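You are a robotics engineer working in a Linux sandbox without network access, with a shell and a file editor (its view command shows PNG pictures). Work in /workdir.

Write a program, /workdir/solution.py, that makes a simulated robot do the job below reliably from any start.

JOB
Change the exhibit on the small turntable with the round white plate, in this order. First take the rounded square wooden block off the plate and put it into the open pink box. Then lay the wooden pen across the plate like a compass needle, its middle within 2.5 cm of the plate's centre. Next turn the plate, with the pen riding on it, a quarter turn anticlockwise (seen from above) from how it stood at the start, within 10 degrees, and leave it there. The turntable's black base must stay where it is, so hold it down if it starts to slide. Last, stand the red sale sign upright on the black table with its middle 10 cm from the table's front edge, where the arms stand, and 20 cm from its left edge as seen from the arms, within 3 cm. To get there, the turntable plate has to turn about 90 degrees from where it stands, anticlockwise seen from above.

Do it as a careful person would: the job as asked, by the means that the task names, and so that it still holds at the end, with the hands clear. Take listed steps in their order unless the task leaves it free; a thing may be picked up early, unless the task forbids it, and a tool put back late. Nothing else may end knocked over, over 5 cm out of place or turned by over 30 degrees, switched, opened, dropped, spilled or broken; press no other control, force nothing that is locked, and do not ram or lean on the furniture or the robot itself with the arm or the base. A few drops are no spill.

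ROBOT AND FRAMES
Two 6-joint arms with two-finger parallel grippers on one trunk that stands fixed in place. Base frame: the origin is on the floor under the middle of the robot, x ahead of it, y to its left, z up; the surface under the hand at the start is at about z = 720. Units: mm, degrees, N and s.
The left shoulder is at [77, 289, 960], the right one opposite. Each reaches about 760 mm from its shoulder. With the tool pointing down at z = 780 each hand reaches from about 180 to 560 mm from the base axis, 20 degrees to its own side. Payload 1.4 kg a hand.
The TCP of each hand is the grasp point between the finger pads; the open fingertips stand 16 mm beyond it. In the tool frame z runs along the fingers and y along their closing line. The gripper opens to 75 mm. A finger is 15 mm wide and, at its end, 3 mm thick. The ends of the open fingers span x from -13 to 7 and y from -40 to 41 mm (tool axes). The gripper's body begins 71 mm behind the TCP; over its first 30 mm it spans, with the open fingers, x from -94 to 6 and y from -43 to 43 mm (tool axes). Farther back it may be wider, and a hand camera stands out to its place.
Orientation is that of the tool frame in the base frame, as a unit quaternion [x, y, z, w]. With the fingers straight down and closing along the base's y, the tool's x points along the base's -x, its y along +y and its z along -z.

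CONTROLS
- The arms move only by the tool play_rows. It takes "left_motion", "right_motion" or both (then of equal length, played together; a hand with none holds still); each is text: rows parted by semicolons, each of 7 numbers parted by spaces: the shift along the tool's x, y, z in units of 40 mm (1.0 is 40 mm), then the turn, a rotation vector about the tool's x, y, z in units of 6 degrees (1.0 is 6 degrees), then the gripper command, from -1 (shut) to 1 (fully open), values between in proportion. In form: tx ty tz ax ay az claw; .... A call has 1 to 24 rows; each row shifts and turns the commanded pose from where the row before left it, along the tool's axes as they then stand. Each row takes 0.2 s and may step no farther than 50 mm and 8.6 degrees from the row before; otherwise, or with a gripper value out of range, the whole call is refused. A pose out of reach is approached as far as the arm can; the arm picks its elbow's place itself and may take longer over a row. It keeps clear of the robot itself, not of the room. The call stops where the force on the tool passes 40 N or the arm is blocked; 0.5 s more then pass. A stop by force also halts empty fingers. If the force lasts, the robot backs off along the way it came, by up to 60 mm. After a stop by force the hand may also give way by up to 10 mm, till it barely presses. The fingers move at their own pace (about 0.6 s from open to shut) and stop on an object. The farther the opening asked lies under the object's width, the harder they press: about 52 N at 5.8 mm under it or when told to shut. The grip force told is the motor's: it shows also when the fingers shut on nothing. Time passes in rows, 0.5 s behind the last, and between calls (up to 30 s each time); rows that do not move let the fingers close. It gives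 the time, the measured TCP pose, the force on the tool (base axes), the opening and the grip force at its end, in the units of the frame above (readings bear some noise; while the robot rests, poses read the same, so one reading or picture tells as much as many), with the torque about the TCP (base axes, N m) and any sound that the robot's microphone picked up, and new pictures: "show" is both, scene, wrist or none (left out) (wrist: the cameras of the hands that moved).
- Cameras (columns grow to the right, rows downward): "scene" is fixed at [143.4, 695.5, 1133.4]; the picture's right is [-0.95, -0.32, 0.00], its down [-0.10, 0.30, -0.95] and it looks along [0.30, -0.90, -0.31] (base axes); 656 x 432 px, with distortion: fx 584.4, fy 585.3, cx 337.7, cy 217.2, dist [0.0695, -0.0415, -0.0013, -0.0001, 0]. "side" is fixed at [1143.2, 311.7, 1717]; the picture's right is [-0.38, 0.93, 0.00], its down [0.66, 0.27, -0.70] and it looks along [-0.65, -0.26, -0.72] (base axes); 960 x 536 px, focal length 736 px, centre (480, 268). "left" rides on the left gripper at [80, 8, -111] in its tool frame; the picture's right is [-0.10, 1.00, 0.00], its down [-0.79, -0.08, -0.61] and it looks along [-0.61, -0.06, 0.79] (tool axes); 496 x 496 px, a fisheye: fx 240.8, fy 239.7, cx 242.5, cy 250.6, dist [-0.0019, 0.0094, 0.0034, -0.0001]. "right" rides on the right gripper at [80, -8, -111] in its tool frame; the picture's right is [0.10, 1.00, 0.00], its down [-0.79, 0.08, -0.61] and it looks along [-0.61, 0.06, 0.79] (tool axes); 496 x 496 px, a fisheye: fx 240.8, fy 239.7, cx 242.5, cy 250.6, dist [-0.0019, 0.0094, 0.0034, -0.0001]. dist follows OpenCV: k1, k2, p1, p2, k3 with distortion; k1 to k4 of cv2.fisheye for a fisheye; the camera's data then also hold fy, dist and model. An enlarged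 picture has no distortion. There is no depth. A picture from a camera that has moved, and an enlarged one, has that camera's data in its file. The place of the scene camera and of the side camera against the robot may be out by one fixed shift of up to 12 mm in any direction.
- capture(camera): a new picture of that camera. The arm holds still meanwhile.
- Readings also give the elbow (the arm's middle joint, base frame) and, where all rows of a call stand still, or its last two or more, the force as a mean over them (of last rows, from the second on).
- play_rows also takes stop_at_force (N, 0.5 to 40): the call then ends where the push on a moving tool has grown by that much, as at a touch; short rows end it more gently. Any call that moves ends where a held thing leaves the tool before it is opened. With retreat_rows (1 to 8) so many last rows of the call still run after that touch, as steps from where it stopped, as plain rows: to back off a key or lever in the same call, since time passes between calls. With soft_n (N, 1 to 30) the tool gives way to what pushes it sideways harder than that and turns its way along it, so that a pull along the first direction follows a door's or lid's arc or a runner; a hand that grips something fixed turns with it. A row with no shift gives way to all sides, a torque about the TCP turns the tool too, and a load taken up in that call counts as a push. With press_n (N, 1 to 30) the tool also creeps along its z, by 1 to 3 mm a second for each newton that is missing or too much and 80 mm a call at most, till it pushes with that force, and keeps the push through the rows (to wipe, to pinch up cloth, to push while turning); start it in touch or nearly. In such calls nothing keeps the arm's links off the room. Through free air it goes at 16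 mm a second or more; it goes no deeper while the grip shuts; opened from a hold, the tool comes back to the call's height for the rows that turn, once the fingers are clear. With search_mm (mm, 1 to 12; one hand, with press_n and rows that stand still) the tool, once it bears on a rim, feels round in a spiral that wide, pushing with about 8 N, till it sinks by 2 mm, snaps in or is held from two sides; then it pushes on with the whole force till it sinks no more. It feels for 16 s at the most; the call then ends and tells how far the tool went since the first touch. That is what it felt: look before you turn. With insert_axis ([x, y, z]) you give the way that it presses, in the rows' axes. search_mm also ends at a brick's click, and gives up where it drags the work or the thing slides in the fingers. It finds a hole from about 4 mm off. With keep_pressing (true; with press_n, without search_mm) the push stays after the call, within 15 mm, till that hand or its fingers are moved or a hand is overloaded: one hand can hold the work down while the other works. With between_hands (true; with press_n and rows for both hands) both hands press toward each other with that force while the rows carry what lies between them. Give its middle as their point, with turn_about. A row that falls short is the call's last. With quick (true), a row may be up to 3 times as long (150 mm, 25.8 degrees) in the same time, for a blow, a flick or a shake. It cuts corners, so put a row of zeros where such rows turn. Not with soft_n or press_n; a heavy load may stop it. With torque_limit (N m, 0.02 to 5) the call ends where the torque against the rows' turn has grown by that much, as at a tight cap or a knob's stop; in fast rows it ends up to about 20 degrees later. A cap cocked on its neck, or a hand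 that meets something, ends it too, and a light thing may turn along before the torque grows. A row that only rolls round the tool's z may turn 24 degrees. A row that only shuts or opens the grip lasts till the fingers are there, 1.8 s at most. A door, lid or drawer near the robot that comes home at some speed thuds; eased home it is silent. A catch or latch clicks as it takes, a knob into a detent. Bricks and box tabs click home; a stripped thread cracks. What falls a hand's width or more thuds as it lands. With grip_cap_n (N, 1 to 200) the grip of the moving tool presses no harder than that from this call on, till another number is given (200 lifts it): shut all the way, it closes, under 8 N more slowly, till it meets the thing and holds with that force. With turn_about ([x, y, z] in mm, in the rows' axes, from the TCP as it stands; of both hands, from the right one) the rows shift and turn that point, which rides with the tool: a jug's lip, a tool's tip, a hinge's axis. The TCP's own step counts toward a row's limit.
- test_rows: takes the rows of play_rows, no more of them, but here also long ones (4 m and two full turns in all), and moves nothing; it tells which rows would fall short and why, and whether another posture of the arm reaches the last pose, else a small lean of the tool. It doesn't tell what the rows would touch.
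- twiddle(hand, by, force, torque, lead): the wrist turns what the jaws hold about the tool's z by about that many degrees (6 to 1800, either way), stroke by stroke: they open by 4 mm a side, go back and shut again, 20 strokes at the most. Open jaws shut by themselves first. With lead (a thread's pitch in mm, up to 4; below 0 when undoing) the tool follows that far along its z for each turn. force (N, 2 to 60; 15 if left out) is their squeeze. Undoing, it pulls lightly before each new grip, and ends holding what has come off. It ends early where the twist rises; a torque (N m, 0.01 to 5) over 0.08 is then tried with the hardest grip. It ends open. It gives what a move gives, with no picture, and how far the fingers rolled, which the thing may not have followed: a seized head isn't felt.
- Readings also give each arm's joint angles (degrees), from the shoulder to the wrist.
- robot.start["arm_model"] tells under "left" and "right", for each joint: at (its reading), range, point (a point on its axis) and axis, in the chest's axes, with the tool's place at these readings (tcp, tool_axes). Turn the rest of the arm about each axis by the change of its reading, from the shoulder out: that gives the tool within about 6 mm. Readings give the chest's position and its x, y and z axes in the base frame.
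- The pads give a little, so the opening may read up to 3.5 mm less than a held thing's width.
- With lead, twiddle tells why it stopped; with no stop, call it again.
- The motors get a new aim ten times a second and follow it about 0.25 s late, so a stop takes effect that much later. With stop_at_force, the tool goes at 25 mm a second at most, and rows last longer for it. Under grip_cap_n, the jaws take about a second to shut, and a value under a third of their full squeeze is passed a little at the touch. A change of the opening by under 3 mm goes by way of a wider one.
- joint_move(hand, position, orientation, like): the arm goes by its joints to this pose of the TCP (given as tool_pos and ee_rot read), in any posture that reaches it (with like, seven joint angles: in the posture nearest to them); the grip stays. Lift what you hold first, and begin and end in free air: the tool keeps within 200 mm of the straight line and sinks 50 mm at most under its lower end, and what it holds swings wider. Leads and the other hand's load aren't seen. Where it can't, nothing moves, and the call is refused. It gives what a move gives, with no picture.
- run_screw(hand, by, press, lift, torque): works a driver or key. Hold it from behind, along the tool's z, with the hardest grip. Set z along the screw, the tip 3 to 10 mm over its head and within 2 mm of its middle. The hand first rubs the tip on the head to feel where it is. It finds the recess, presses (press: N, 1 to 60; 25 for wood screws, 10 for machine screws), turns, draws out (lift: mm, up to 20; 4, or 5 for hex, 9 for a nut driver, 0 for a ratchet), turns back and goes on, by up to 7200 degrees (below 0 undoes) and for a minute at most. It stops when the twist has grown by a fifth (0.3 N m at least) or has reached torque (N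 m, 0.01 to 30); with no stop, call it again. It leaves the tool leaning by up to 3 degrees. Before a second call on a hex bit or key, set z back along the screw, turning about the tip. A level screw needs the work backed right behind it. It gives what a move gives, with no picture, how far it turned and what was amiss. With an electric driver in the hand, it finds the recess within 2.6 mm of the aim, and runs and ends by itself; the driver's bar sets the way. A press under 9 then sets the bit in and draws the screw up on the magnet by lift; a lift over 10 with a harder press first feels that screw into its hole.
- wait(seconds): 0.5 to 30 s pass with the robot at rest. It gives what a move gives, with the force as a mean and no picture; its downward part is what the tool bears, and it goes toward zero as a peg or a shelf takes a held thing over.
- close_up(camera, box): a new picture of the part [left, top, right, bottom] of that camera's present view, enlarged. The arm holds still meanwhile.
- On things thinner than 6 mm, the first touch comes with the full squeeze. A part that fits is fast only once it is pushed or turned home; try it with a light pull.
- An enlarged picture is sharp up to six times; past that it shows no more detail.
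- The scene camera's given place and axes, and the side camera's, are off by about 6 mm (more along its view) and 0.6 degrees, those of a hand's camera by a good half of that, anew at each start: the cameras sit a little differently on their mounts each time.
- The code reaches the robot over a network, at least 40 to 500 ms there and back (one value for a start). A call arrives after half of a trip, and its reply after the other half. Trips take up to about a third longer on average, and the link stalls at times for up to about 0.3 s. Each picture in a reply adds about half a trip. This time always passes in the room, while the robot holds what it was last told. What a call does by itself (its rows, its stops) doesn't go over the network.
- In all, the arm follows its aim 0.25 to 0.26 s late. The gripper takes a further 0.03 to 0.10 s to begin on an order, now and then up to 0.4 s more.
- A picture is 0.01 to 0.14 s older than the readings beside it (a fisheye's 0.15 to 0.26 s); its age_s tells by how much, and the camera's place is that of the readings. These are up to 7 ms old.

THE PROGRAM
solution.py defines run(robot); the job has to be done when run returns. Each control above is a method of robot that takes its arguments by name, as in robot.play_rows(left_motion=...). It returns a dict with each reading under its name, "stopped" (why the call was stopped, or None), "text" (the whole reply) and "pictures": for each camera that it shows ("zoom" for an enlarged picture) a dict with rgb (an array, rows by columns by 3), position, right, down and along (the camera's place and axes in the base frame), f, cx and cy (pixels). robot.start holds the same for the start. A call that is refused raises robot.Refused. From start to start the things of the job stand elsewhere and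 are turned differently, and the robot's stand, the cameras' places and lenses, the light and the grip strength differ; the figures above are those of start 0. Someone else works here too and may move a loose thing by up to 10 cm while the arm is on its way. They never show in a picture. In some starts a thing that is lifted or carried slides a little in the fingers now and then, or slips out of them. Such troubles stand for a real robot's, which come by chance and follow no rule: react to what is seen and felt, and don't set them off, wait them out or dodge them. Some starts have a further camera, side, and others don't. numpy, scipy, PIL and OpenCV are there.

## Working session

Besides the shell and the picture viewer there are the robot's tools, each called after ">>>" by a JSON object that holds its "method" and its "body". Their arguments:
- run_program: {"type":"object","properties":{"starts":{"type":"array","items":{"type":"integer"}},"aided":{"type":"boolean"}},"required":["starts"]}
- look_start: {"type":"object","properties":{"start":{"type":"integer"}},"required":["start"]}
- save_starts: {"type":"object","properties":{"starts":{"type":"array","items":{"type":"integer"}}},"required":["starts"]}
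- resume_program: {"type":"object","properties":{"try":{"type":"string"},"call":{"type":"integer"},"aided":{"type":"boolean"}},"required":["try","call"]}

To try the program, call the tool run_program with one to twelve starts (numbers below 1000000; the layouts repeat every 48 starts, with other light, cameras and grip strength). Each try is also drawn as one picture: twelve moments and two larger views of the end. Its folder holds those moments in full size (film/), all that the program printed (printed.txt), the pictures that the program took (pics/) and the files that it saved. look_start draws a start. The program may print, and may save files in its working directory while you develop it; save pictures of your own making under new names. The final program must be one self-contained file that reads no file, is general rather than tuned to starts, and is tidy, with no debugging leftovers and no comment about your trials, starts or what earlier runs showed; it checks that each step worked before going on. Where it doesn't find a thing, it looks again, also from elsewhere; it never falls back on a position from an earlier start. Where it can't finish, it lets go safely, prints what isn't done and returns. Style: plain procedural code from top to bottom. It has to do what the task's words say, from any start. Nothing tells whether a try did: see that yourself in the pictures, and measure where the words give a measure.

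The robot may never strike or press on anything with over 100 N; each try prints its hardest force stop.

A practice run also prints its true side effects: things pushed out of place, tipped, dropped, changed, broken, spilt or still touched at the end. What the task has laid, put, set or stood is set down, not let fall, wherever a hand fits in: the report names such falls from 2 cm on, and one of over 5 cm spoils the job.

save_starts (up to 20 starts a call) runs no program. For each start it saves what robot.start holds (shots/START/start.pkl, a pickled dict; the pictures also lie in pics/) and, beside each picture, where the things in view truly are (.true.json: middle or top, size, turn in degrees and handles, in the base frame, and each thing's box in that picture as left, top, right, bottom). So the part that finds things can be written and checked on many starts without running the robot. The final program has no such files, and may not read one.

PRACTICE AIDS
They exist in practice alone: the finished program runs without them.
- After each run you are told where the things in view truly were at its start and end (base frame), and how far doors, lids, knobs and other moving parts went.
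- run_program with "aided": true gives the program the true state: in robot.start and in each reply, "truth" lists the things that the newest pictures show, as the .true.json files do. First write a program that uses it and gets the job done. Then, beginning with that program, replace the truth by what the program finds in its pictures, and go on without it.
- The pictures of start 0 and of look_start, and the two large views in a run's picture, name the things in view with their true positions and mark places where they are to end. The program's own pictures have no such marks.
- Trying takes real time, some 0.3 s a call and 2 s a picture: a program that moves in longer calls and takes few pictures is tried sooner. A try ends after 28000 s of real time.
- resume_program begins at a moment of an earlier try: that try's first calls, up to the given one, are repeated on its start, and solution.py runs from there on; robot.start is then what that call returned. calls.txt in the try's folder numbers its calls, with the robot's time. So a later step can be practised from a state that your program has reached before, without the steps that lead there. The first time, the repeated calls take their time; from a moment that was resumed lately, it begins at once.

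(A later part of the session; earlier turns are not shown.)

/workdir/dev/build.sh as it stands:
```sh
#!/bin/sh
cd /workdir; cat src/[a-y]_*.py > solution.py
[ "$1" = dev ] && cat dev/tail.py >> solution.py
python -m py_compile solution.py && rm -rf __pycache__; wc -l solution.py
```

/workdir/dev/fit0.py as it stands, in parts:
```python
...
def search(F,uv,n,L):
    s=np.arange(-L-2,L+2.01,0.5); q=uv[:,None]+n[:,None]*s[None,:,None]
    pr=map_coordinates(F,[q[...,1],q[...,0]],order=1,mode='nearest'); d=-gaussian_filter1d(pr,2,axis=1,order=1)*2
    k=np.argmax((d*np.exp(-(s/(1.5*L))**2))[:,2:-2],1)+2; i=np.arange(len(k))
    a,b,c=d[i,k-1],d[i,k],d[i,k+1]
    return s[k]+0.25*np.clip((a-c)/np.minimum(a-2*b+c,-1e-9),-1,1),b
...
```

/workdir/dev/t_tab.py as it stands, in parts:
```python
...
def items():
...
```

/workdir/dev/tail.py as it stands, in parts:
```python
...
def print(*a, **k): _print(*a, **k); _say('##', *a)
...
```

```bash
cd /workdir; cat > dev/t_depth.py <<'EOF'
import glob,re,sys,numpy as np
out={'block':[], 'pen':[]}
for d in sorted(glob.glob('runs/02[0124]_*')+glob.glob('runs/019_*')):
    try: L=open(d+'/trace.txt').read().split('\n')
    except: continue
    for i,l in enumerate(L):
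        if l.startswith('    held') and 'carry' in L[i-1] and 'pick_up>move' in L[i-2]:
            k='block' if 'box_the_block' in L[i-1] else 'pen' if 'lay_the_pen' in L[i-1] else None
            if not k: continue
            ch=[float(x) for x in re.search(r'change \[(.*?)\]',l).group(1).split()]
            err=[float(x) for x in re.search(r'err \[(.*?)\]',L[i-3]).group(1).split()]
            F=[float(x) for x in re.search(r'F \[(.*?)\]',L[i-3]).group(1).split()]
            out[k].append((err[2],ch[2],F[2]))
for k,v in out.items():
    v=np.array(v); print(k,len(v)); print(np.percentile(v,[0,5,25,50,75,95,100],axis=0).round(1).T)
EOF
python3 dev/t_depth.py; python3 dev/t_slide.py 019 020 021 022 024 | grep -v sign | tail -40
```

```text
block 63
[[ -1.4  -1.1   0.2   1.    1.8   3.3   4.3]
 [-18.5   0.   -0.    0.    1.8   3.1   4.1]
 [  0.    1.    1.    2.    2.    3.    3. ]]
pen 60
[[-1.6 -1.1 -0.6  0.4  1.3  2.2  3.2]
 [-1.3  0.   0.   0.   0.   0.   6.1]
 [ 1.   1.   2.   2.   2.   3.   8. ]]
019_start86 24 block dz -33 tilt 4 0 gap 0.0 t 2.7-6.3 lift 36 F 39.3
020_start100 46 pen dz -16 tilt 0 11 gap 5.9 t 0.0-1.8 lift 38 F 58.6
020_start100 47 pen dz -25 tilt 11 1 gap 0.0 t 1.8-2.7 lift 41 F 44.1
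021_start103 24 block dz -15 tilt 1 10 gap 5.7 t 2.0-3.3 lift 35 F 53.3
021_start103 46 pen dz -8 tilt 2 2 gap 5.7 t 3.4-9.2 lift 73 F 53.0
021_start105 22 block dz 6 tilt 0 7 gap 6.2 t 2.8-8.3 lift 37 F 51.2
021_start106 21 block dz -33 tilt 0 0 gap 0.0 t 0.0-1.6 lift 33 F 43.4
022_start113 20 block dz -21 tilt 0 7 gap 5.6 t 0.0-1.7 lift 32 F 58.4
022_start113 23 block dz -46 tilt 7 0 gap 0.0 t 2.7-6.6 lift 66 F 41.4
022_start113 40 block dz 3 tilt 1 11 gap 5.9 t 2.7-6.9 lift 33 F 57.7
022_start122 62 pen dz -10 tilt 1 10 gap 5.7 t 2.8-8.7 lift 73 F 60.1
024_start134 23 block dz 4 tilt 0 6 gap 6.0 t 1.6-7.4 lift 40 F 52.8
```

```bash
cd /workdir; dev/build.sh; awk 'length>120' solution.py; grep -nE "truth|pickle|open\(|_LOG" solution.py; python3 -m pyflakes solution.py 2>&1 | head; md5sum solution.py; cp solution.py dev/final_v1.py
```

```text
1176 solution.py
python3.13: No module named pyflakes
ac1cc2cae23b1f11b9a9fd1b80c5ab7e  solution.py
```

>>> {"method": "run_program", "body": {"starts": [1008,1009,1010,1011,1012,1013,1014,1015,1016,1017,1018,1019]}}

```text
start 1008: the program ran to its end; ended at 188 s after 124 calls; force stops 0; side effects: none; picture: runs/025_start1008/film.png
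truly, at the start (base frame, mm): wooden soap bar middle [430.0, -60.0, 782.0], turned -90.0 degrees; gift box top [357.0, -353.0, 724.0], turned 156.0 degrees; wooden pen middle [468.0, 128.0, 741.0], turned 0.0 degrees; show turntable top top [430.0, -50.0, 762.0], turned -90.0 degrees; turntable plate middle [430.0, -50.0, 758.0], turned to 0.0 degrees (shut 0.0, open 360.0); sale sign middle [600.0, -12.0, 805.0], turned -90.0 degrees; display table front strip top [355.0, -300.0, 720.0], turned -90.0 degrees; show turntable middle [411.0, -50.0, 736.0], turned -90.0 degrees; turntable key middle [318.0, -50.0, 745.0], slid to -0.0 (shut 0.0, open 3.0); gift box middle [357.0, -353.0, 746.0], turned 156.0 degrees; near case latch middle [683.0, -324.0, 888.0], turned to 176.0 degrees (shut 0.0, open 176.0)
truly, at the end (base frame, mm): wooden soap bar middle [354.0, -354.0, 743.0], turned 175.0 degrees; gift box top [357.0, -353.0, 724.0], turned 156.0 degrees; wooden pen middle [428.0, -53.0, 783.0], turned 43.0 degrees; show turntable top top [430.0, -50.0, 762.0], turned -1.0 degrees; turntable plate middle [430.0, -50.0, 758.0], turned to 89.4 degrees (shut 0.0, open 360.0); sale sign middle [308.0, 164.0, 805.0], turned -89.0 degrees; display table front strip top [355.0, -300.0, 720.0], turned -90.0 degrees; show turntable middle [411.0, -50.0, 736.0], turned -90.0 degrees; gift box middle [357.0, -353.0, 746.0], turned 156.0 degrees; turntable key middle [318.0, -50.0, 745.0], slid to -0.0 (shut 0.0, open 3.0); near case latch middle [683.0, -324.0, 888.0], turned to 176.0 degrees (shut 0.0, open 176.0); near stay arm middle [538.0, -694.0, 982.0], turned to -0.0 degrees (shut -4.0, open 175.0)
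truly, parts that move: turntable plate turns from 0 (shut) to 360 (open) degrees: 0 at the start, -3.3 to 89.4 on the way, 89.4 at the end; turntable key slides from 0 (shut) to 3 (open) mm: -0 at the start, -0 to -0 on the way, -0 at the end; near case latch turns from 0 (shut) to 176 (open) degrees: 176 at the start, 176 to 176 on the way, 176 at the end; near stay arm turns from -4 (shut) to 175 (open) degrees: -0 at the start, -0 to -0 on the way, -0 at the end
done

start 1009: the program ran to its end; ended at 214 s after 148 calls; force stops 0; side effects: none; picture: runs/025_start1009/film.png
truly, at the start (base frame, mm): wooden soap bar middle [430.0, -60.0, 782.0], turned -90.0 degrees; gift box top [384.0, -394.0, 724.0], turned -29.0 degrees; wooden pen middle [434.0, 246.0, 741.0], turned 0.0 degrees; show turntable top top [430.0, -50.0, 762.0], turned -90.0 degrees; turntable plate middle [430.0, -50.0, 758.0], turned to 0.0 degrees (shut 0.0, open 360.0); sale sign middle [569.0, -31.0, 805.0], turned -90.0 degrees; display table front strip top [355.0, -300.0, 720.0], turned -90.0 degrees; show turntable middle [411.0, -50.0, 736.0], turned -90.0 degrees; gift box middle [384.0, -394.0, 746.0], turned -29.0 degrees; turntable key middle [318.0, -50.0, 745.0], slid to -0.0 (shut 0.0, open 3.0); near case latch middle [683.0, -324.0, 888.0], turned to 176.0 degrees (shut 0.0, open 176.0); wooden screwdriver middle [726.0, -445.0, 925.0], turned 180.0 degrees; large wooden spanner middle [737.0, -518.0, 931.0], turned 1.0 degrees
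truly, at the end (base frame, mm): wooden soap bar middle [380.0, -394.0, 743.0], turned 174.0 degrees; gift box top [384.0, -394.0, 724.0], turned -29.0 degrees; wooden pen middle [429.0, -53.0, 783.0], turned 44.0 degrees; show turntable top top [430.0, -50.0, 762.0], turned 0.0 degrees; turntable plate middle [430.0, -50.0, 758.0], turned to 90.3 degrees (shut 0.0, open 360.0); sale sign middle [316.0, 175.0, 805.0], turned -90.0 degrees; display table front strip top [355.0, -300.0, 720.0], turned -90.0 degrees; show turntable middle [411.0, -50.0, 736.0], turned -90.0 degrees; gift box middle [384.0, -394.0, 746.0], turned -29.0 degrees; turntable key middle [318.0, -50.0, 745.0], slid to -0.0 (shut 0.0, open 3.0); near case latch middle [683.0, -324.0, 888.0], turned to 176.0 degrees (shut 0.0, open 176.0); near stay arm middle [538.0, -694.0, 982.0], turned to -0.0 degrees (shut -4.0, open 175.0)
truly, parts that move: turntable plate turns from 0 (shut) to 360 (open) degrees: 0 at the start, -10.2 to 90.3 on the way, 90.3 at the end; turntable key slides from 0 (shut) to 3 (open) mm: -0 at the start, -0 to -0 on the way, -0 at the end; near case latch turns from 0 (shut) to 176 (open) degrees: 176 at the start, 176 to 176 on the way, 176 at the end; near stay arm turns from -4 (shut) to 175 (open) degrees: -0 at the start, -0 to -0 on the way, -0 at the end
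setback: the sign isn't at its place
done

start 1010: the program ran to its end; ended at 183 s after 127 calls; force stops 0; side effects: none; picture: runs/025_start1010/film.png
truly, at the start (base frame, mm): wooden soap bar middle [430.0, -10.0, 782.0], turned -90.0 degrees; gift box top [304.0, -289.0, 724.0], turned 44.0 degrees; wooden pen middle [317.0, 143.0, 741.0], turned 0.0 degrees; show turntable top top [430.0, 0.0, 762.0], turned -90.0 degrees; turntable plate middle [430.0, 0.0, 758.0], turned to 0.0 degrees (shut 0.0, open 360.0); sale sign middle [606.0, -13.0, 805.0], turned -90.0 degrees; display table front strip top [355.0, -250.0, 720.0], turned -90.0 degrees; show turntable middle [411.0, 0.0, 736.0], turned -90.0 degrees; gift box middle [304.0, -289.0, 746.0], turned 44.0 degrees; turntable key middle [318.0, 0.0, 745.0], slid to -0.0 (shut 0.0, open 3.0); near case latch middle [683.0, -274.0, 888.0], turned to 176.0 degrees (shut 0.0, open 176.0)
truly, at the end (base frame, mm): wooden soap bar middle [302.0, -290.0, 743.0], turned -179.0 degrees; gift box top [304.0, -289.0, 724.0], turned 44.0 degrees; wooden pen middle [430.0, 0.0, 783.0], turned 46.0 degrees; show turntable top top [430.0, 0.0, 762.0], turned -2.0 degrees; turntable plate middle [430.0, 0.0, 758.0], turned to 88.3 degrees (shut 0.0, open 360.0); sale sign middle [316.0, 211.0, 805.0], turned -84.0 degrees; display table front strip top [355.0, -250.0, 720.0], turned -90.0 degrees; show turntable middle [411.0, 0.0, 736.0], turned -90.0 degrees; gift box middle [304.0, -289.0, 746.0], turned 44.0 degrees; near case latch middle [683.0, -274.0, 888.0], turned to 176.0 degrees (shut 0.0, open 176.0); turntable key middle [318.0, 0.0, 745.0], slid to -0.0 (shut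 0.0, open 3.0); near stay arm middle [538.0, -644.0, 982.0], turned to -0.0 degrees (shut -4.0, open 175.0); wooden perfume bottle middle [656.0, -604.0, 928.0], turned 92.0 degrees; large wooden spanner middle [737.0, -468.0, 931.0], turned 1.0 degrees
truly, parts that move: turntable plate turns from 0 (shut) to 360 (open) degrees: 0 at the start, -1.3 to 88.6 on the way, 88.3 at the end; turntable key slides from 0 (shut) to 3 (open) mm: -0 at the start, -0 to -0 on the way, -0 at the end; near case latch turns from 0 (shut) to 176 (open) degrees: 176 at the start, 176 to 176 on the way, 176 at the end; near stay arm turns from -4 (shut) to 175 (open) degrees: -0 at the start, -0 to -0 on the way, -0 at the end
done

start 1011: the program ran to its end; ended at 205 s after 131 calls; force stops 0; side effects: none; picture: runs/025_start1011/film.png
truly, at the start (base frame, mm): wooden soap bar middle [430.0, -110.0, 782.0], turned -90.0 degrees; gift box top [337.0, -400.0, 724.0], turned -5.0 degrees; wooden pen middle [321.0, 122.0, 741.0], turned 0.0 degrees; show turntable top top [430.0, -100.0, 762.0], turned -90.0 degrees; turntable plate middle [430.0, -100.0, 758.0], turned to 0.0 degrees (shut 0.0, open 360.0); sale sign middle [672.0, 37.0, 805.0], turned -90.0 degrees; display table front strip top [355.0, -350.0, 720.0], turned -90.0 degrees; show turntable middle [411.0, -100.0, 736.0], turned -90.0 degrees; turntable key middle [318.0, -100.0, 745.0], slid to -0.0 (shut 0.0, open 3.0); gift box middle [337.0, -400.0, 746.0], turned -5.0 degrees; near case latch middle [683.0, -374.0, 888.0], turned to 176.0 degrees (shut 0.0, open 176.0)
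truly, at the end (base frame, mm): wooden soap bar middle [332.0, -401.0, 743.0], turned 167.0 degrees; gift box top [337.0, -400.0, 724.0], turned -5.0 degrees; wooden pen middle [430.0, -97.0, 783.0], turned -141.0 degrees; show turntable top top [430.0, -100.0, 762.0], turned -2.0 degrees; turntable plate middle [430.0, -100.0, 758.0], turned to 87.5 degrees (shut 0.0, open 360.0); sale sign middle [309.0, 138.0, 805.0], turned -90.0 degrees; display table front strip top [355.0, -350.0, 720.0], turned -90.0 degrees; show turntable middle [411.0, -100.0, 736.0], turned -90.0 degrees; gift box middle [337.0, -400.0, 746.0], turned -5.0 degrees; turntable key middle [318.0, -100.0, 745.0], slid to -0.0 (shut 0.0, open 3.0); near case latch middle [683.0, -374.0, 888.0], turned to 176.0 degrees (shut 0.0, open 176.0)
truly, parts that move: turntable plate turns from 0 (shut) to 360 (open) degrees: 0 at the start, -2.5 to 87.5 on the way, 87.5 at the end; turntable key slides from 0 (shut) to 3 (open) mm: -0 at the start, -0 to -0 on the way, -0 at the end; near case latch turns from 0 (shut) to 176 (open) degrees: 176 at the start, 176 to 176 on the way, 176 at the end; near stay arm turns from -4 (shut) to 175 (open) degrees: -0 at the start, -0 to -0 on the way, -0 at the end
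done

start 1012: the program ran to its end; ended at 250 s after 171 calls; force stops 0; side effects: none; picture: runs/025_start1012/film.png
truly, at the start (base frame, mm): wooden soap bar middle [430.0, -10.0, 782.0], turned -90.0 degrees; gift box top [289.0, -322.0, 724.0], turned -33.0 degrees; wooden pen middle [397.0, 124.0, 741.0], turned 0.0 degrees; show turntable top top [430.0, 0.0, 762.0], turned -90.0 degrees; turntable plate middle [430.0, 0.0, 758.0], turned to 0.0 degrees (shut 0.0, open 360.0); sale sign middle [651.0, -20.0, 805.0], turned -90.0 degrees; display table front strip top [355.0, -250.0, 720.0], turned -90.0 degrees; show turntable middle [411.0, 0.0, 736.0], turned -90.0 degrees; turntable key middle [318.0, 0.0, 745.0], slid to -0.0 (shut 0.0, open 3.0); gift box middle [289.0, -322.0, 746.0], turned -33.0 degrees; near case latch middle [683.0, -274.0, 888.0], turned to 176.0 degrees (shut 0.0, open 176.0)
truly, at the end (base frame, mm): wooden soap bar middle [289.0, -325.0, 743.0], turned -121.0 degrees; gift box top [289.0, -322.0, 724.0], turned -33.0 degrees; wooden pen middle [427.0, -1.0, 783.0], turned 49.0 degrees; show turntable top top [430.0, 0.0, 762.0], turned -3.0 degrees; turntable plate middle [430.0, 0.0, 758.0], turned to 87.1 degrees (shut 0.0, open 360.0); sale sign middle [310.0, 229.0, 805.0], turned -90.0 degrees; display table front strip top [355.0, -250.0, 720.0], turned -90.0 degrees; show turntable middle [411.0, 0.0, 736.0], turned -90.0 degrees; gift box middle [289.0, -322.0, 746.0], turned -33.0 degrees; near case latch middle [683.0, -274.0, 888.0], turned to 176.0 degrees (shut 0.0, open 176.0); turntable key middle [318.0, 0.0, 745.0], slid to -0.0 (shut 0.0, open 3.0); near stay arm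 middle [538.0, -644.0, 982.0], turned to -0.0 degrees (shut -4.0, open 175.0); wooden perfume bottle middle [656.0, -604.0, 928.0], turned 92.0 degrees; large wooden spanner middle [737.0, -468.0, 931.0], turned 1.0 degrees
truly, parts that move: turntable plate turns from 0 (shut) to 360 (open) degrees: 0 at the start, -0.4 to 87.1 on the way, 87.1 at the end; turntable key slides from 0 (shut) to 3 (open) mm: -0 at the start, -0 to -0 on the way, -0 at the end; near case latch turns from 0 (shut) to 176 (open) degrees: 176 at the start, 176 to 176 on the way, 176 at the end; near stay arm turns from -4 (shut) to 175 (open) degrees: -0 at the start, -0 to -0 on the way, -0 at the end
setback: the sign isn't at its place
done

start 1013: the program ran to its end; ended at 305 s after 150 calls; force stops 0; side effects: soap tipped; soap was dropped, not set down; picture: runs/025_start1013/film.png
truly, at the start (base frame, mm): wooden soap bar middle [430.0, -60.0, 782.0], turned -90.0 degrees; gift box top [345.0, -305.0, 724.0], turned 115.0 degrees; wooden pen middle [371.0, 240.0, 741.0], turned 0.0 degrees; show turntable top top [430.0, -50.0, 762.0], turned -90.0 degrees; turntable plate middle [430.0, -50.0, 758.0], turned to 0.0 degrees (shut 0.0, open 360.0); sale sign middle [662.0, 78.0, 805.0], turned -90.0 degrees; display table front strip top [355.0, -300.0, 720.0], turned -90.0 degrees; show turntable middle [411.0, -50.0, 736.0], turned -90.0 degrees; turntable key middle [318.0, -50.0, 745.0], slid to -0.0 (shut 0.0, open 3.0); gift box middle [345.0, -305.0, 746.0], turned 115.0 degrees
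truly, at the end (base frame, mm): wooden soap bar middle [418.0, -209.0, 738.0], turned -170.0 degrees; gift box top [345.0, -305.0, 724.0], turned 115.0 degrees; wooden pen middle [371.0, 240.0, 741.0], turned 0.0 degrees; show turntable top top [430.0, -50.0, 762.0], turned -90.0 degrees; turntable plate middle [430.0, -50.0, 758.0], turned to -0.1 degrees (shut 0.0, open 360.0); sale sign middle [662.0, 78.0, 805.0], turned -90.0 degrees; display table front strip top [355.0, -300.0, 720.0], turned -90.0 degrees; show turntable middle [411.0, -50.0, 736.0], turned -90.0 degrees; gift box middle [345.0, -305.0, 746.0], turned 115.0 degrees; turntable key middle [318.0, -50.0, 745.0], slid to -0.0 (shut 0.0, open 3.0); near case latch middle [683.0, -324.0, 888.0], turned to 176.0 degrees (shut 0.0, open 176.0); near stay arm middle [538.0, -694.0, 982.0], turned to -0.0 degrees (shut -4.0, open 175.0)
truly, parts that move: turntable plate turns from 0 (shut) to 360 (open) degrees: 0 at the start, -0.1 to 0 on the way, -0.1 at the end; turntable key slides from 0 (shut) to 3 (open) mm: -0 at the start, -0 to -0 on the way, -0 at the end; near case latch turns from 0 (shut) to 176 (open) degrees: 176 at the start, 176 to 176 on the way, 176 at the end; near stay arm turns from -4 (shut) to 175 (open) degrees: -0 at the start, -0 to -0 on the way, -0 at the end
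setback: the right arm was stopped: stopped in row 23 (right hand): the held thing left the tool; the commanded pose is now the measured one
setback: the fingers missed the block
setback: the fingers missed the block
setback: the fingers missed the block
setback: the fingers missed the block
not done: box the block, lay the pen, turn the plate, stand the sign, check the exhibit

start 1014: the program ran to its end; ended at 249 s after 154 calls; force stops 0; side effects: none; picture: runs/025_start1014/film.png
truly, at the start (base frame, mm): wooden soap bar middle [430.0, -60.0, 782.0], turned -90.0 degrees; gift box top [360.0, -344.0, 724.0], turned 148.0 degrees; wooden pen middle [330.0, 190.0, 741.0], turned 0.0 degrees; show turntable top top [430.0, -50.0, 762.0], turned -90.0 degrees; turntable plate middle [430.0, -50.0, 758.0], turned to 0.0 degrees (shut 0.0, open 360.0); sale sign middle [529.0, 103.0, 805.0], turned -90.0 degrees; display table front strip top [355.0, -300.0, 720.0], turned -90.0 degrees; show turntable middle [411.0, -50.0, 736.0], turned -90.0 degrees; turntable key middle [318.0, -50.0, 745.0], slid to -0.0 (shut 0.0, open 3.0); gift box middle [360.0, -344.0, 746.0], turned 148.0 degrees; near case latch middle [683.0, -324.0, 888.0], turned to 176.0 degrees (shut 0.0, open 176.0)
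truly, at the end (base frame, mm): wooden soap bar middle [357.0, -345.0, 743.0], turned 176.0 degrees; gift box top [360.0, -344.0, 724.0], turned 148.0 degrees; wooden pen middle [430.0, -53.0, 783.0], turned 43.0 degrees; show turntable top top [430.0, -50.0, 762.0], turned -1.0 degrees; turntable plate middle [430.0, -50.0, 758.0], turned to 89.0 degrees (shut 0.0, open 360.0); sale sign middle [306.0, 175.0, 805.0], turned -90.0 degrees; display table front strip top [355.0, -300.0, 720.0], turned -90.0 degrees; show turntable middle [411.0, -50.0, 736.0], turned -90.0 degrees; gift box middle [360.0, -344.0, 746.0], turned 148.0 degrees; turntable key middle [318.0, -50.0, 745.0], slid to -0.0 (shut 0.0, open 3.0); near case latch middle [683.0, -324.0, 888.0], turned to 176.0 degrees (shut 0.0, open 176.0); near stay arm middle [538.0, -694.0, 982.0], turned to -0.0 degrees (shut -4.0, open 175.0)
truly, parts that move: turntable plate turns from 0 (shut) to 360 (open) degrees: 0 at the start, -1 to 89 on the way, 89 at the end; turntable key slides from 0 (shut) to 3 (open) mm: -0 at the start, -0 to -0 on the way, -0 at the end; near case latch turns from 0 (shut) to 176 (open) degrees: 176 at the start, 176 to 176 on the way, 176 at the end; near stay arm turns from -4 (shut) to 175 (open) degrees: -0 at the start, -0 to -0 on the way, -0 at the end
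setback: the fingers missed the block
done

start 1015: the program ran to its end; ended at 231 s after 147 calls; force stops 0; side effects: none; picture: runs/025_start1015/film.png
truly, at the start (base frame, mm): wooden soap bar middle [430.0, -60.0, 782.0], turned -90.0 degrees; gift box top [288.0, -247.0, 724.0], turned 169.0 degrees; wooden pen middle [457.0, 219.0, 741.0], turned 0.0 degrees; show turntable top top [430.0, -50.0, 762.0], turned -90.0 degrees; turntable plate middle [430.0, -50.0, 758.0], turned to 0.0 degrees (shut 0.0, open 360.0); sale sign middle [559.0, 141.0, 805.0], turned -90.0 degrees; display table front strip top [355.0, -300.0, 720.0], turned -90.0 degrees; show turntable middle [411.0, -50.0, 736.0], turned -90.0 degrees; turntable key middle [318.0, -50.0, 745.0], slid to -0.0 (shut 0.0, open 3.0); gift box middle [288.0, -247.0, 746.0], turned 169.0 degrees; near case latch middle [683.0, -324.0, 888.0], turned to 176.0 degrees (shut 0.0, open 176.0)
truly, at the end (base frame, mm): wooden soap bar middle [286.0, -251.0, 743.0], turned -107.0 degrees; gift box top [288.0, -247.0, 724.0], turned 169.0 degrees; wooden pen middle [427.0, -48.0, 783.0], turned 36.0 degrees; show turntable top top [430.0, -50.0, 762.0], turned 0.0 degrees; turntable plate middle [430.0, -50.0, 758.0], turned to 89.9 degrees (shut 0.0, open 360.0); sale sign middle [315.0, 173.0, 805.0], turned -90.0 degrees; display table front strip top [355.0, -300.0, 720.0], turned -90.0 degrees; show turntable middle [411.0, -50.0, 736.0], turned -90.0 degrees; gift box middle [288.0, -247.0, 746.0], turned 169.0 degrees; turntable key middle [318.0, -50.0, 745.0], slid to -0.0 (shut 0.0, open 3.0); near case latch middle [683.0, -324.0, 888.0], turned to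 176.0 degrees (shut 0.0, open 176.0); near stay arm middle [538.0, -694.0, 982.0], turned to -0.0 degrees (shut -4.0, open 175.0)
truly, parts that move: turntable plate turns from 0 (shut) to 360 (open) degrees: 0 at the start, 0 to 89.9 on the way, 89.9 at the end; turntable key slides from 0 (shut) to 3 (open) mm: -0 at the start, -0 to -0 on the way, -0 at the end; near case latch turns from 0 (shut) to 176 (open) degrees: 176 at the start, 176 to 176 on the way, 176 at the end; near stay arm turns from -4 (shut) to 175 (open) degrees: -0 at the start, -0 to -0 on the way, -0 at the end
setback: the right arm was stopped: stopped in row 8 (right hand): the held thing left the tool; the commanded pose is now the measured one
done

start 1016: the program ran to its end; ended at 182 s after 128 calls; force stops 0; side effects: none; picture: runs/025_start1016/film.png
truly, at the start (base frame, mm): wooden soap bar middle [480.0, -10.0, 782.0], turned -90.0 degrees; gift box top [431.0, -166.0, 724.0], turned -178.0 degrees; wooden pen middle [425.0, 148.0, 741.0], turned 0.0 degrees; show turntable top top [480.0, 0.0, 762.0], turned -90.0 degrees; turntable plate middle [480.0, 0.0, 758.0], turned to 0.0 degrees (shut 0.0, open 360.0); sale sign middle [748.0, 127.0, 805.0], turned -90.0 degrees; display table front strip top [405.0, -250.0, 720.0], turned -90.0 degrees; show turntable middle [461.0, 0.0, 736.0], turned -90.0 degrees; turntable key middle [368.0, 0.0, 745.0], slid to -0.0 (shut 0.0, open 3.0); gift box middle [431.0, -166.0, 746.0], turned -178.0 degrees; near case latch middle [733.0, -274.0, 888.0], turned to 176.0 degrees (shut 0.0, open 176.0)
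truly, at the end (base frame, mm): wooden soap bar middle [428.0, -167.0, 743.0], turned -170.0 degrees; gift box top [431.0, -166.0, 724.0], turned -178.0 degrees; wooden pen middle [478.0, 1.0, 783.0], turned 51.0 degrees; show turntable top top [480.0, 0.0, 762.0], turned -1.0 degrees; turntable plate middle [480.0, 0.0, 758.0], turned to 88.6 degrees (shut 0.0, open 360.0); sale sign middle [365.0, 214.0, 805.0], turned -73.0 degrees; display table front strip top [405.0, -250.0, 720.0], turned -90.0 degrees; show turntable middle [461.0, 0.0, 736.0], turned -90.0 degrees; gift box middle [431.0, -166.0, 746.0], turned -178.0 degrees; turntable key middle [368.0, 0.0, 745.0], slid to -0.0 (shut 0.0, open 3.0); near stay arm middle [588.0, -644.0, 982.0], turned to -0.0 degrees (shut -4.0, open 175.0); near case latch middle [733.0, -274.0, 888.0], turned to 176.0 degrees (shut 0.0, open 176.0)
truly, parts that move: turntable plate turns from 0 (shut) to 360 (open) degrees: 0 at the start, -1 to 88.6 on the way, 88.6 at the end; turntable key slides from 0 (shut) to 3 (open) mm: -0 at the start, -0 to -0 on the way, -0 at the end; near case latch turns from 0 (shut) to 176 (open) degrees: 176 at the start, 176 to 176 on the way, 176 at the end; near stay arm turns from -4 (shut) to 175 (open) degrees: -0 at the start, -0 to -0 on the way, -0 at the end
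done

start 1017: the program ran to its end; ended at 209 s after 140 calls; force stops 0; side effects: none; picture: runs/025_start1017/film.png
truly, at the start (base frame, mm): wooden soap bar middle [430.0, 40.0, 782.0], turned -90.0 degrees; gift box top [303.0, -279.0, 724.0], turned -140.0 degrees; wooden pen middle [352.0, 179.0, 741.0], turned 0.0 degrees; show turntable top top [430.0, 50.0, 762.0], turned -90.0 degrees; turntable plate middle [430.0, 50.0, 758.0], turned to 0.0 degrees (shut 0.0, open 360.0); sale sign middle [714.0, 154.0, 805.0], turned -90.0 degrees; display table front strip top [355.0, -200.0, 720.0], turned -90.0 degrees; show turntable middle [411.0, 50.0, 736.0], turned -90.0 degrees; turntable key middle [318.0, 50.0, 745.0], slid to -0.0 (shut 0.0, open 3.0); gift box middle [303.0, -279.0, 746.0], turned -140.0 degrees; near case latch middle [683.0, -224.0, 888.0], turned to 176.0 degrees (shut 0.0, open 176.0)
truly, at the end (base frame, mm): wooden soap bar middle [301.0, -285.0, 743.0], turned -117.0 degrees; gift box top [303.0, -279.0, 724.0], turned -140.0 degrees; wooden pen middle [430.0, 51.0, 783.0], turned 51.0 degrees; show turntable top top [430.0, 50.0, 762.0], turned 0.0 degrees; turntable plate middle [430.0, 50.0, 758.0], turned to 90.3 degrees (shut 0.0, open 360.0); sale sign middle [313.0, 272.0, 805.0], turned -90.0 degrees; display table front strip top [355.0, -200.0, 720.0], turned -90.0 degrees; show turntable middle [411.0, 50.0, 736.0], turned -90.0 degrees; gift box middle [303.0, -279.0, 746.0], turned -140.0 degrees; turntable key middle [318.0, 50.0, 745.0], slid to -0.0 (shut 0.0, open 3.0); near stay arm middle [538.0, -594.0, 982.0], turned to -0.0 degrees (shut -4.0, open 175.0); near case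 latch middle [683.0, -224.0, 888.0], turned to 176.0 degrees (shut 0.0, open 176.0); wooden perfume bottle middle [657.0, -554.0, 928.0], turned 92.0 degrees; large wooden spanner middle [738.0, -418.0, 931.0], turned 1.0 degrees; perfume bottle cap middle [657.0, -591.0, 916.0], turned 90.0 degrees
truly, parts that move: turntable plate turns from 0 (shut) to 360 (open) degrees: 0 at the start, -6.1 to 90.3 on the way, 90.3 at the end; turntable key slides from 0 (shut) to 3 (open) mm: -0 at the start, -0 to -0 on the way, -0 at the end; near case latch turns from 0 (shut) to 176 (open) degrees: 176 at the start, 176 to 176 on the way, 176 at the end; near stay arm turns from -4 (shut) to 175 (open) degrees: -0 at the start, -0 to -0 on the way, -0 at the end
setback: the sign isn't at its place
done

start 1018: the program ran to its end; ended at 227 s after 156 calls; force stops 0; side effects: none; picture: runs/025_start1018/film.png
truly, at the start (base frame, mm): wooden soap bar middle [430.0, -10.0, 782.0], turned -90.0 degrees; gift box top [363.0, -225.0, 724.0], turned 159.0 degrees; wooden pen middle [474.0, 145.0, 741.0], turned 0.0 degrees; show turntable top top [430.0, 0.0, 762.0], turned -90.0 degrees; turntable plate middle [430.0, 0.0, 758.0], turned to 0.0 degrees (shut 0.0, open 360.0); sale sign middle [719.0, 94.0, 805.0], turned -90.0 degrees; display table front strip top [355.0, -250.0, 720.0], turned -90.0 degrees; show turntable middle [411.0, 0.0, 736.0], turned -90.0 degrees; turntable key middle [318.0, 0.0, 745.0], slid to -0.0 (shut 0.0, open 3.0); gift box middle [363.0, -225.0, 746.0], turned 159.0 degrees
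truly, at the end (base frame, mm): wooden soap bar middle [358.0, -227.0, 743.0], turned -177.0 degrees; gift box top [363.0, -225.0, 724.0], turned 159.0 degrees; wooden pen middle [426.0, -1.0, 783.0], turned 49.0 degrees; show turntable top top [430.0, 0.0, 762.0], turned -1.0 degrees; turntable plate middle [430.0, 0.0, 758.0], turned to 88.8 degrees (shut 0.0, open 360.0); sale sign middle [314.0, 218.0, 805.0], turned -90.0 degrees; display table front strip top [355.0, -250.0, 720.0], turned -90.0 degrees; show turntable middle [411.0, 0.0, 736.0], turned -90.0 degrees; gift box middle [363.0, -225.0, 746.0], turned 159.0 degrees; near case latch middle [683.0, -274.0, 888.0], turned to 176.0 degrees (shut 0.0, open 176.0); turntable key middle [318.0, 0.0, 745.0], slid to -0.0 (shut 0.0, open 3.0); near stay arm middle [538.0, -644.0, 982.0], turned to -0.0 degrees (shut -4.0, open 175.0); wooden perfume bottle middle [656.0, -604.0, 928.0], turned 92.0 degrees; large wooden spanner middle [737.0, -468.0, 931.0], turned 1.0 degrees
truly, parts that move: turntable plate turns from 0 (shut) to 360 (open) degrees: 0 at the start, -5.1 to 88.8 on the way, 88.8 at the end; turntable key slides from 0 (shut) to 3 (open) mm: -0 at the start, -0 to -0 on the way, -0 at the end; near case latch turns from 0 (shut) to 176 (open) degrees: 176 at the start, 176 to 176 on the way, 176 at the end; near stay arm turns from -4 (shut) to 175 (open) degrees: -0 at the start, -0 to -0 on the way, -0 at the end
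setback: the sign isn't at its place
done

start 1019: the program ran to its end; ended at 193 s after 135 calls; force stops 0; side effects: none; picture: runs/025_start1019/film.png
truly, at the start (base frame, mm): wooden soap bar middle [430.0, -60.0, 782.0], turned -90.0 degrees; gift box top [442.0, -230.0, 724.0], turned -176.0 degrees; wooden pen middle [486.0, 221.0, 741.0], turned 0.0 degrees; show turntable top top [430.0, -50.0, 762.0], turned -90.0 degrees; turntable plate middle [430.0, -50.0, 758.0], turned to 0.0 degrees (shut 0.0, open 360.0); sale sign middle [670.0, 161.0, 805.0], turned -90.0 degrees; display table front strip top [355.0, -300.0, 720.0], turned -90.0 degrees; show turntable middle [411.0, -50.0, 736.0], turned -90.0 degrees; near stay arm middle [538.0, -694.0, 982.0], turned to -0.0 degrees (shut -4.0, open 175.0); turntable key middle [318.0, -50.0, 745.0], slid to -0.0 (shut 0.0, open 3.0); wooden perfume bottle middle [657.0, -654.0, 928.0], turned 92.0 degrees; gift box middle [442.0, -230.0, 746.0], turned -176.0 degrees; near stay link middle [542.0, -816.0, 1077.0], turned to -0.0 degrees (shut 0.0, open 178.0); near case latch middle [683.0, -324.0, 888.0], turned to 176.0 degrees (shut 0.0, open 176.0); large wooden spanner middle [738.0, -518.0, 931.0], turned 1.0 degrees; wooden screwdriver middle [726.0, -445.0, 925.0], turned 180.0 degrees
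truly, at the end (base frame, mm): wooden soap bar middle [438.0, -233.0, 743.0], turned -176.0 degrees; gift box top [442.0, -230.0, 724.0], turned -176.0 degrees; wooden pen middle [429.0, -52.0, 783.0], turned 44.0 degrees; show turntable top top [430.0, -50.0, 762.0], turned -2.0 degrees; turntable plate middle [430.0, -50.0, 758.0], turned to 88.4 degrees (shut 0.0, open 360.0); sale sign middle [310.0, 164.0, 805.0], turned -88.0 degrees; display table front strip top [355.0, -300.0, 720.0], turned -90.0 degrees; show turntable middle [411.0, -50.0, 736.0], turned -90.0 degrees; gift box middle [442.0, -230.0, 746.0], turned -176.0 degrees; turntable key middle [318.0, -50.0, 745.0], slid to -0.0 (shut 0.0, open 3.0); near case latch middle [683.0, -324.0, 888.0], turned to 176.0 degrees (shut 0.0, open 176.0); near stay arm middle [538.0, -694.0, 982.0], turned to -0.0 degrees (shut -4.0, open 175.0)
truly, parts that move: turntable plate turns from 0 (shut) to 360 (open) degrees: 0 at the start, -2.4 to 89.3 on the way, 88.4 at the end; near stay arm turns from -4 (shut) to 175 (open) degrees: -0 at the start, -0 to -0 on the way, -0 at the end; turntable key slides from 0 (shut) to 3 (open) mm: -0 at the start, -0 to -0 on the way, -0 at the end; near stay link turns from 0 (shut) to 178 (open) degrees: -0 at the start, -0 to -0 on the way, -0 at the end; near case latch turns from 0 (shut) to 176 (open) degrees: 176 at the start, 176 to 176 on the way, 176 at the end
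done
```

View /workdir/runs/025_start1013/film.png

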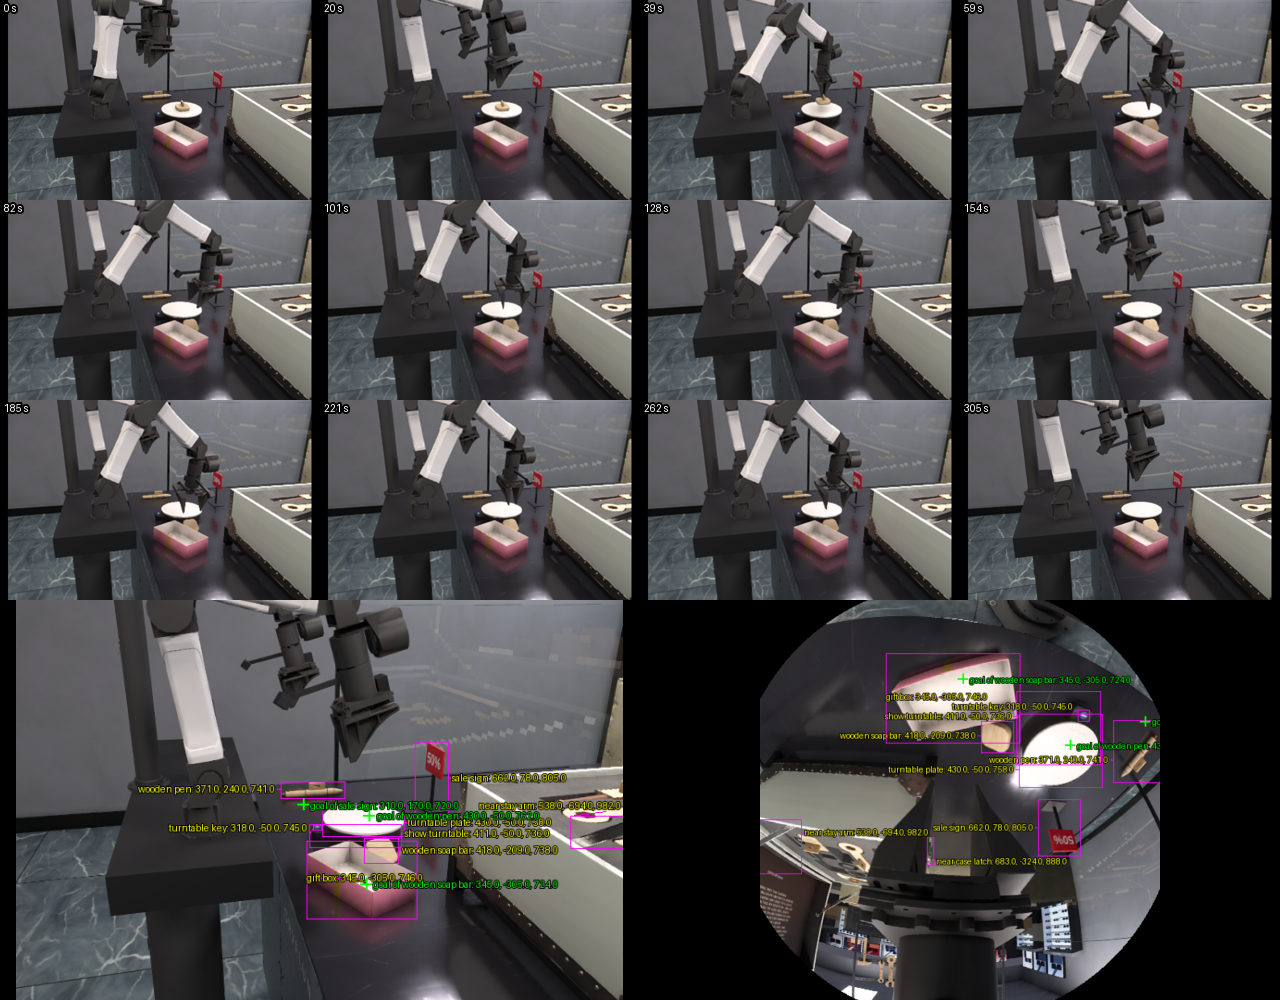

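```bash
cd /workdir; md5sum solution.py; ls runs/025_start1013 runs/025_start1013/pics | head -90; cut -c1-110 runs/025_start1013/calls.txt | sed -n 14,48p
```

```text
ac1cc2cae23b1f11b9a9fd1b80c5ab7e  solution.py
runs/025_start1013:
calls.txt
film
film.png
pics
printed.txt
solution.py

runs/025_start1013/pics:
000_left.json
000_left.png
000_right.json
000_right.png
000_scene.json
000_scene.png
000_side.json
000_side.png
002_right.json
002_right.png
006_left.json
006_left.png
008_left.json
008_left.png
012_left.json
012_left.png
013_zoom.json
013_zoom.png
016_right.json
016_right.png
017_right.json
017_right.png
022_right.json
022_right.png
029_right.json
029_right.png
036_right.json
036_right.png
037_right.json
037_right.png
041_right.json
041_right.png
044_right.json
044_right.png
045_right.json
045_right.png
047_right.json
047_right.png
051_right.json
051_right.png
055_right.json
055_right.png
059_right.json
059_right.png
062_right.json
062_right.png
065_right.json
065_right.png
068_right.json
068_right.png
069_right.json
069_right.png
072_right.json
072_right.png
073_right.json
073_right.png
076_right.json
076_right.png
080_right.json
080_right.png
083_right.json
083_right.png
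087_right.json
087_right.png
095_right.json
095_right.png
096_right.json
096_right.png
103_right.json
103_right.png
104_right.json
104_right.png
106_right.json
106_right.png
109_right.json
109_right.png
110_right.json
110_right.png
112_right.json
112_right.png
115_right.json
14 20.4 s capture
15 27.8 s play_rows
16 30.0 s play_rows
17 31.1 s play_rows
18 31.3 s capture
19 34.1 s play_rows
20 35.7 s play_rows
21 37.4 s play_rows
22 39.2 s play_rows
23 39.5 s capture
24 45.2 s play_rows
25 47.1 s play_rows
26 49.3 s play_rows
27 51.1 s play_rows
28 51.4 s capture
29 51.9 s capture
30 59.4 s play_rows
31 60.5 s play_rows
32 60.8 s capture
33 66.2 s play_rows
34 66.4 s capture
35 67.0 s capture
36 69.2 s play_rows
37 69.4 s capture
38 75.2 s play_rows
39 76.3 s play_rows
40 76.6 s capture
41 82.1 s play_rows
42 83.3 s play_rows
43 83.5 s capture
44 88.9 s play_rows
45 90.0 s play_rows
46 90.3 s capture
47 95.6 s play_rows
48 95.9 s capture
```

```bash
cd /workdir; cp -r src dev/src_v5; cat dev/build_drop.sh dev/tail_drop.py; cat dev/rl.py; cat dev/ed.py; ls runs | grep ^023; for d in runs/023_*; do echo $d; cat $d/printed.txt | cut -c1-150| head -4; done
```

```text
#!/bin/sh
cd /workdir; dev/build.sh dev
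case $1 in
block) S="'lay_the_pen turn_the_plate stand_the_sign check_the_exhibit'";;
pen) S="'turn_the_plate stand_the_sign check_the_exhibit'";;
sign) S="'box_the_block lay_the_pen turn_the_plate check_the_exhibit'";;
esac
echo "DROP, SPAN, SKIP = '$1', ($2, $3), $S.split()" >> solution.py; cat dev/tail_drop.py >> solution.py

_play, _advance, _D = play, advance, {}
def advance(robot, places, arm, goal, leg):
    if arm.load and arm.load.name == DROP and 'done' not in _D and 'at' not in _D:
        _D['at'] = np.random.default_rng().uniform(*SPAN) * apart(goal, hand_of(arm)); _D['from'] = arm.tool.copy()
    _advance(robot, places, arm, goal, leg)
def play(robot, arm, steps, openings):
    if 'at' in _D and 'done' not in _D:
        p = arm.tool
        for k, s in enumerate(steps):
            p = p @ twist(s)
            if apart(p, _D['from']) > _D['at'] + 25:
                _D['done'] = 1; n = min(len(steps), k + 3); rows = list(steps[:n]); op = [0] * k + [16] * (n - k)
                try: _play(robot, arm, rows, op)
                except Setback: pass
                _play(robot, arm, np.zeros((3, 6)), [0] * 3)
                t = [t for t in _LOG[-1][2].get('truth', []) if _NAMES.get(t['name']) == DROP and 'centre' in t]
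                print('DROPPED at', round(_D['at']), t and (t[0]['centre'], t[0]['yaw'], t[0]['tilt']))
                raise Setback('dropped')
    _play(robot, arm, steps, openings)
def _skip(*a, **k): pass
for _n in SKIP: globals()[_n] = _skip
exec(open('/workdir/dev/src.py').read())
import pickle,glob
NAMES={'wooden soap bar':'block','gift box':'box','wooden pen':'pen','turntable plate':'plate','sale sign':'sign'}
def runlog(run):
    d=run if run.startswith('/') else sorted(glob.glob('/workdir/runs/*'+run))[-1]
    st,L=pickle.load(open(d+'/log.pkl','rb')); last=st; out={}
    for n,(name,kw,r) in enumerate(L,1):
        if 'left_tool_pos' in r: last=r
        if name in('capture','close_up'):
            h=kw['camera']; p=list(r['pictures'].values())[0]
            tr={NAMES[t['name']]:t for t in r.get('truth',[]) if t['name'] in NAMES and 'centre' in t}
            out[n]=SimpleNamespace(pic=p,hand=h,tool=tool_of(last,h),gap=last[h+'_finger_gap'],truth=tr,zoom=name=='close_up')
    return out
def vw(e,level=(-3,0,0)): return new_view(e.pic,e.tool,e.gap,level)
def sheet(ims,cols=3,size=496,name='/workdir/dev/o.png'):
    ims=[cv2.resize(i,(size,size*i.shape[0]//i.shape[1]),interpolation=cv2.INTER_AREA) for i in ims]; H=max(i.shape[0] for i in ims)
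    ims=[np.vstack([i,np.zeros((H-i.shape[0],size,3),np.uint8)]) for i in ims]
    while len(ims)%cols: ims.append(ims[0]*0)
    cv2.imwrite(name,np.vstack([np.hstack(ims[i:i+cols]) for i in range(0,len(ims),cols)]))
def bgr(e,tag=''):
    im=e.pic['rgb'][:,:,::-1].copy(); cv2.putText(im,str(tag),(5,22),0,0.7,(0,255,255),2); return im
if __name__=='__main__' and sys.argv[0].endswith('rl.py'):
    E=runlog(sys.argv[1]); sheet([bgr(E[int(n)],n) for n in sys.argv[2:]])
def sub(p,pairs):
    s=open(p).read()
    for a,b in pairs:
        assert s.count(a)==1,(p,a,s.count(a))
        s=s.replace(a,b)
    open(p,'w').write(s)
def block(p,a,b,new):
    s=open(p).read(); i=s.index(a); j=s.index(b,i) if b else len(s); open(p,'w').write(s[:i]+new+s[j:])
A,B,C,D=('/workdir/src/'+n for n in('a_head.py','b_see.py','c_arm.py','d_job.py'))
023_start125
023_start126
023_start127
023_start128
023_start129
023_start130
023_start131
023_start132
runs/023_start125
DROPPED at 54 ([447.0, -124.0, 782.0], -134.0, 0)
setback: dropped
done
calls 52 pictures 15 cpu 9
runs/023_start126
DROPPED at 67 ([443.0, -307.0, 746.0], 169.0, 122)
setback: dropped
setback: the block isn't to be seen where it is needed
setback: the arm has no clear way to the block
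runs/023_start127
setback: the fingers missed the block
DROPPED at 133 ([394.0, -185.0, 739.0], -131.0, 0)
setback: dropped
done
runs/023_start128
DROPPED at 149 ([401.0, -183.0, 791.0], -148.0, 0)
setback: dropped
setback: the block isn't to be seen where it is needed
setback: the block isn't to be seen where it is needed
runs/023_start129
DROPPED at 202 ([401.0, -282.0, 764.0], -172.0, 45)
setback: dropped
setback: the block isn't to be seen where it is needed
setback: the block isn't to be seen where it is needed
runs/023_start130
setback: the fingers missed the block
DROPPED at 165 ([433.0, -243.0, 739.0], -146.0, 0)
setback: dropped
done
runs/023_start131
DROPPED at 137 ([415.0, -206.0, 739.0], -133.0, 0)
setback: dropped
setback: the right arm was stopped: stopped in row 10 (right hand): the held thing left the tool; the commanded pose is now the measured one
done
runs/023_start132
DROPPED at 270 ([398.0, -405.0, 743.0], -166.0, 0)
setback: dropped
done
calls 53 pictures 15 cpu 6
```

```bash
cd /workdir; python3 - <<'EOF'
from PIL import Image
import glob
fs=['029','036','037','041','044','047','055','062']
ims=[Image.open(f'runs/025_start1013/pics/{f}_right.png').resize((400,400)) for f in fs]
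o=Image.new('RGB',(1600,800))
for i,m in enumerate(ims): o.paste(m,(400*(i%4),400*(i//4)))
o.save('dev/o.png')
EOF
```

```text
(no output)
```

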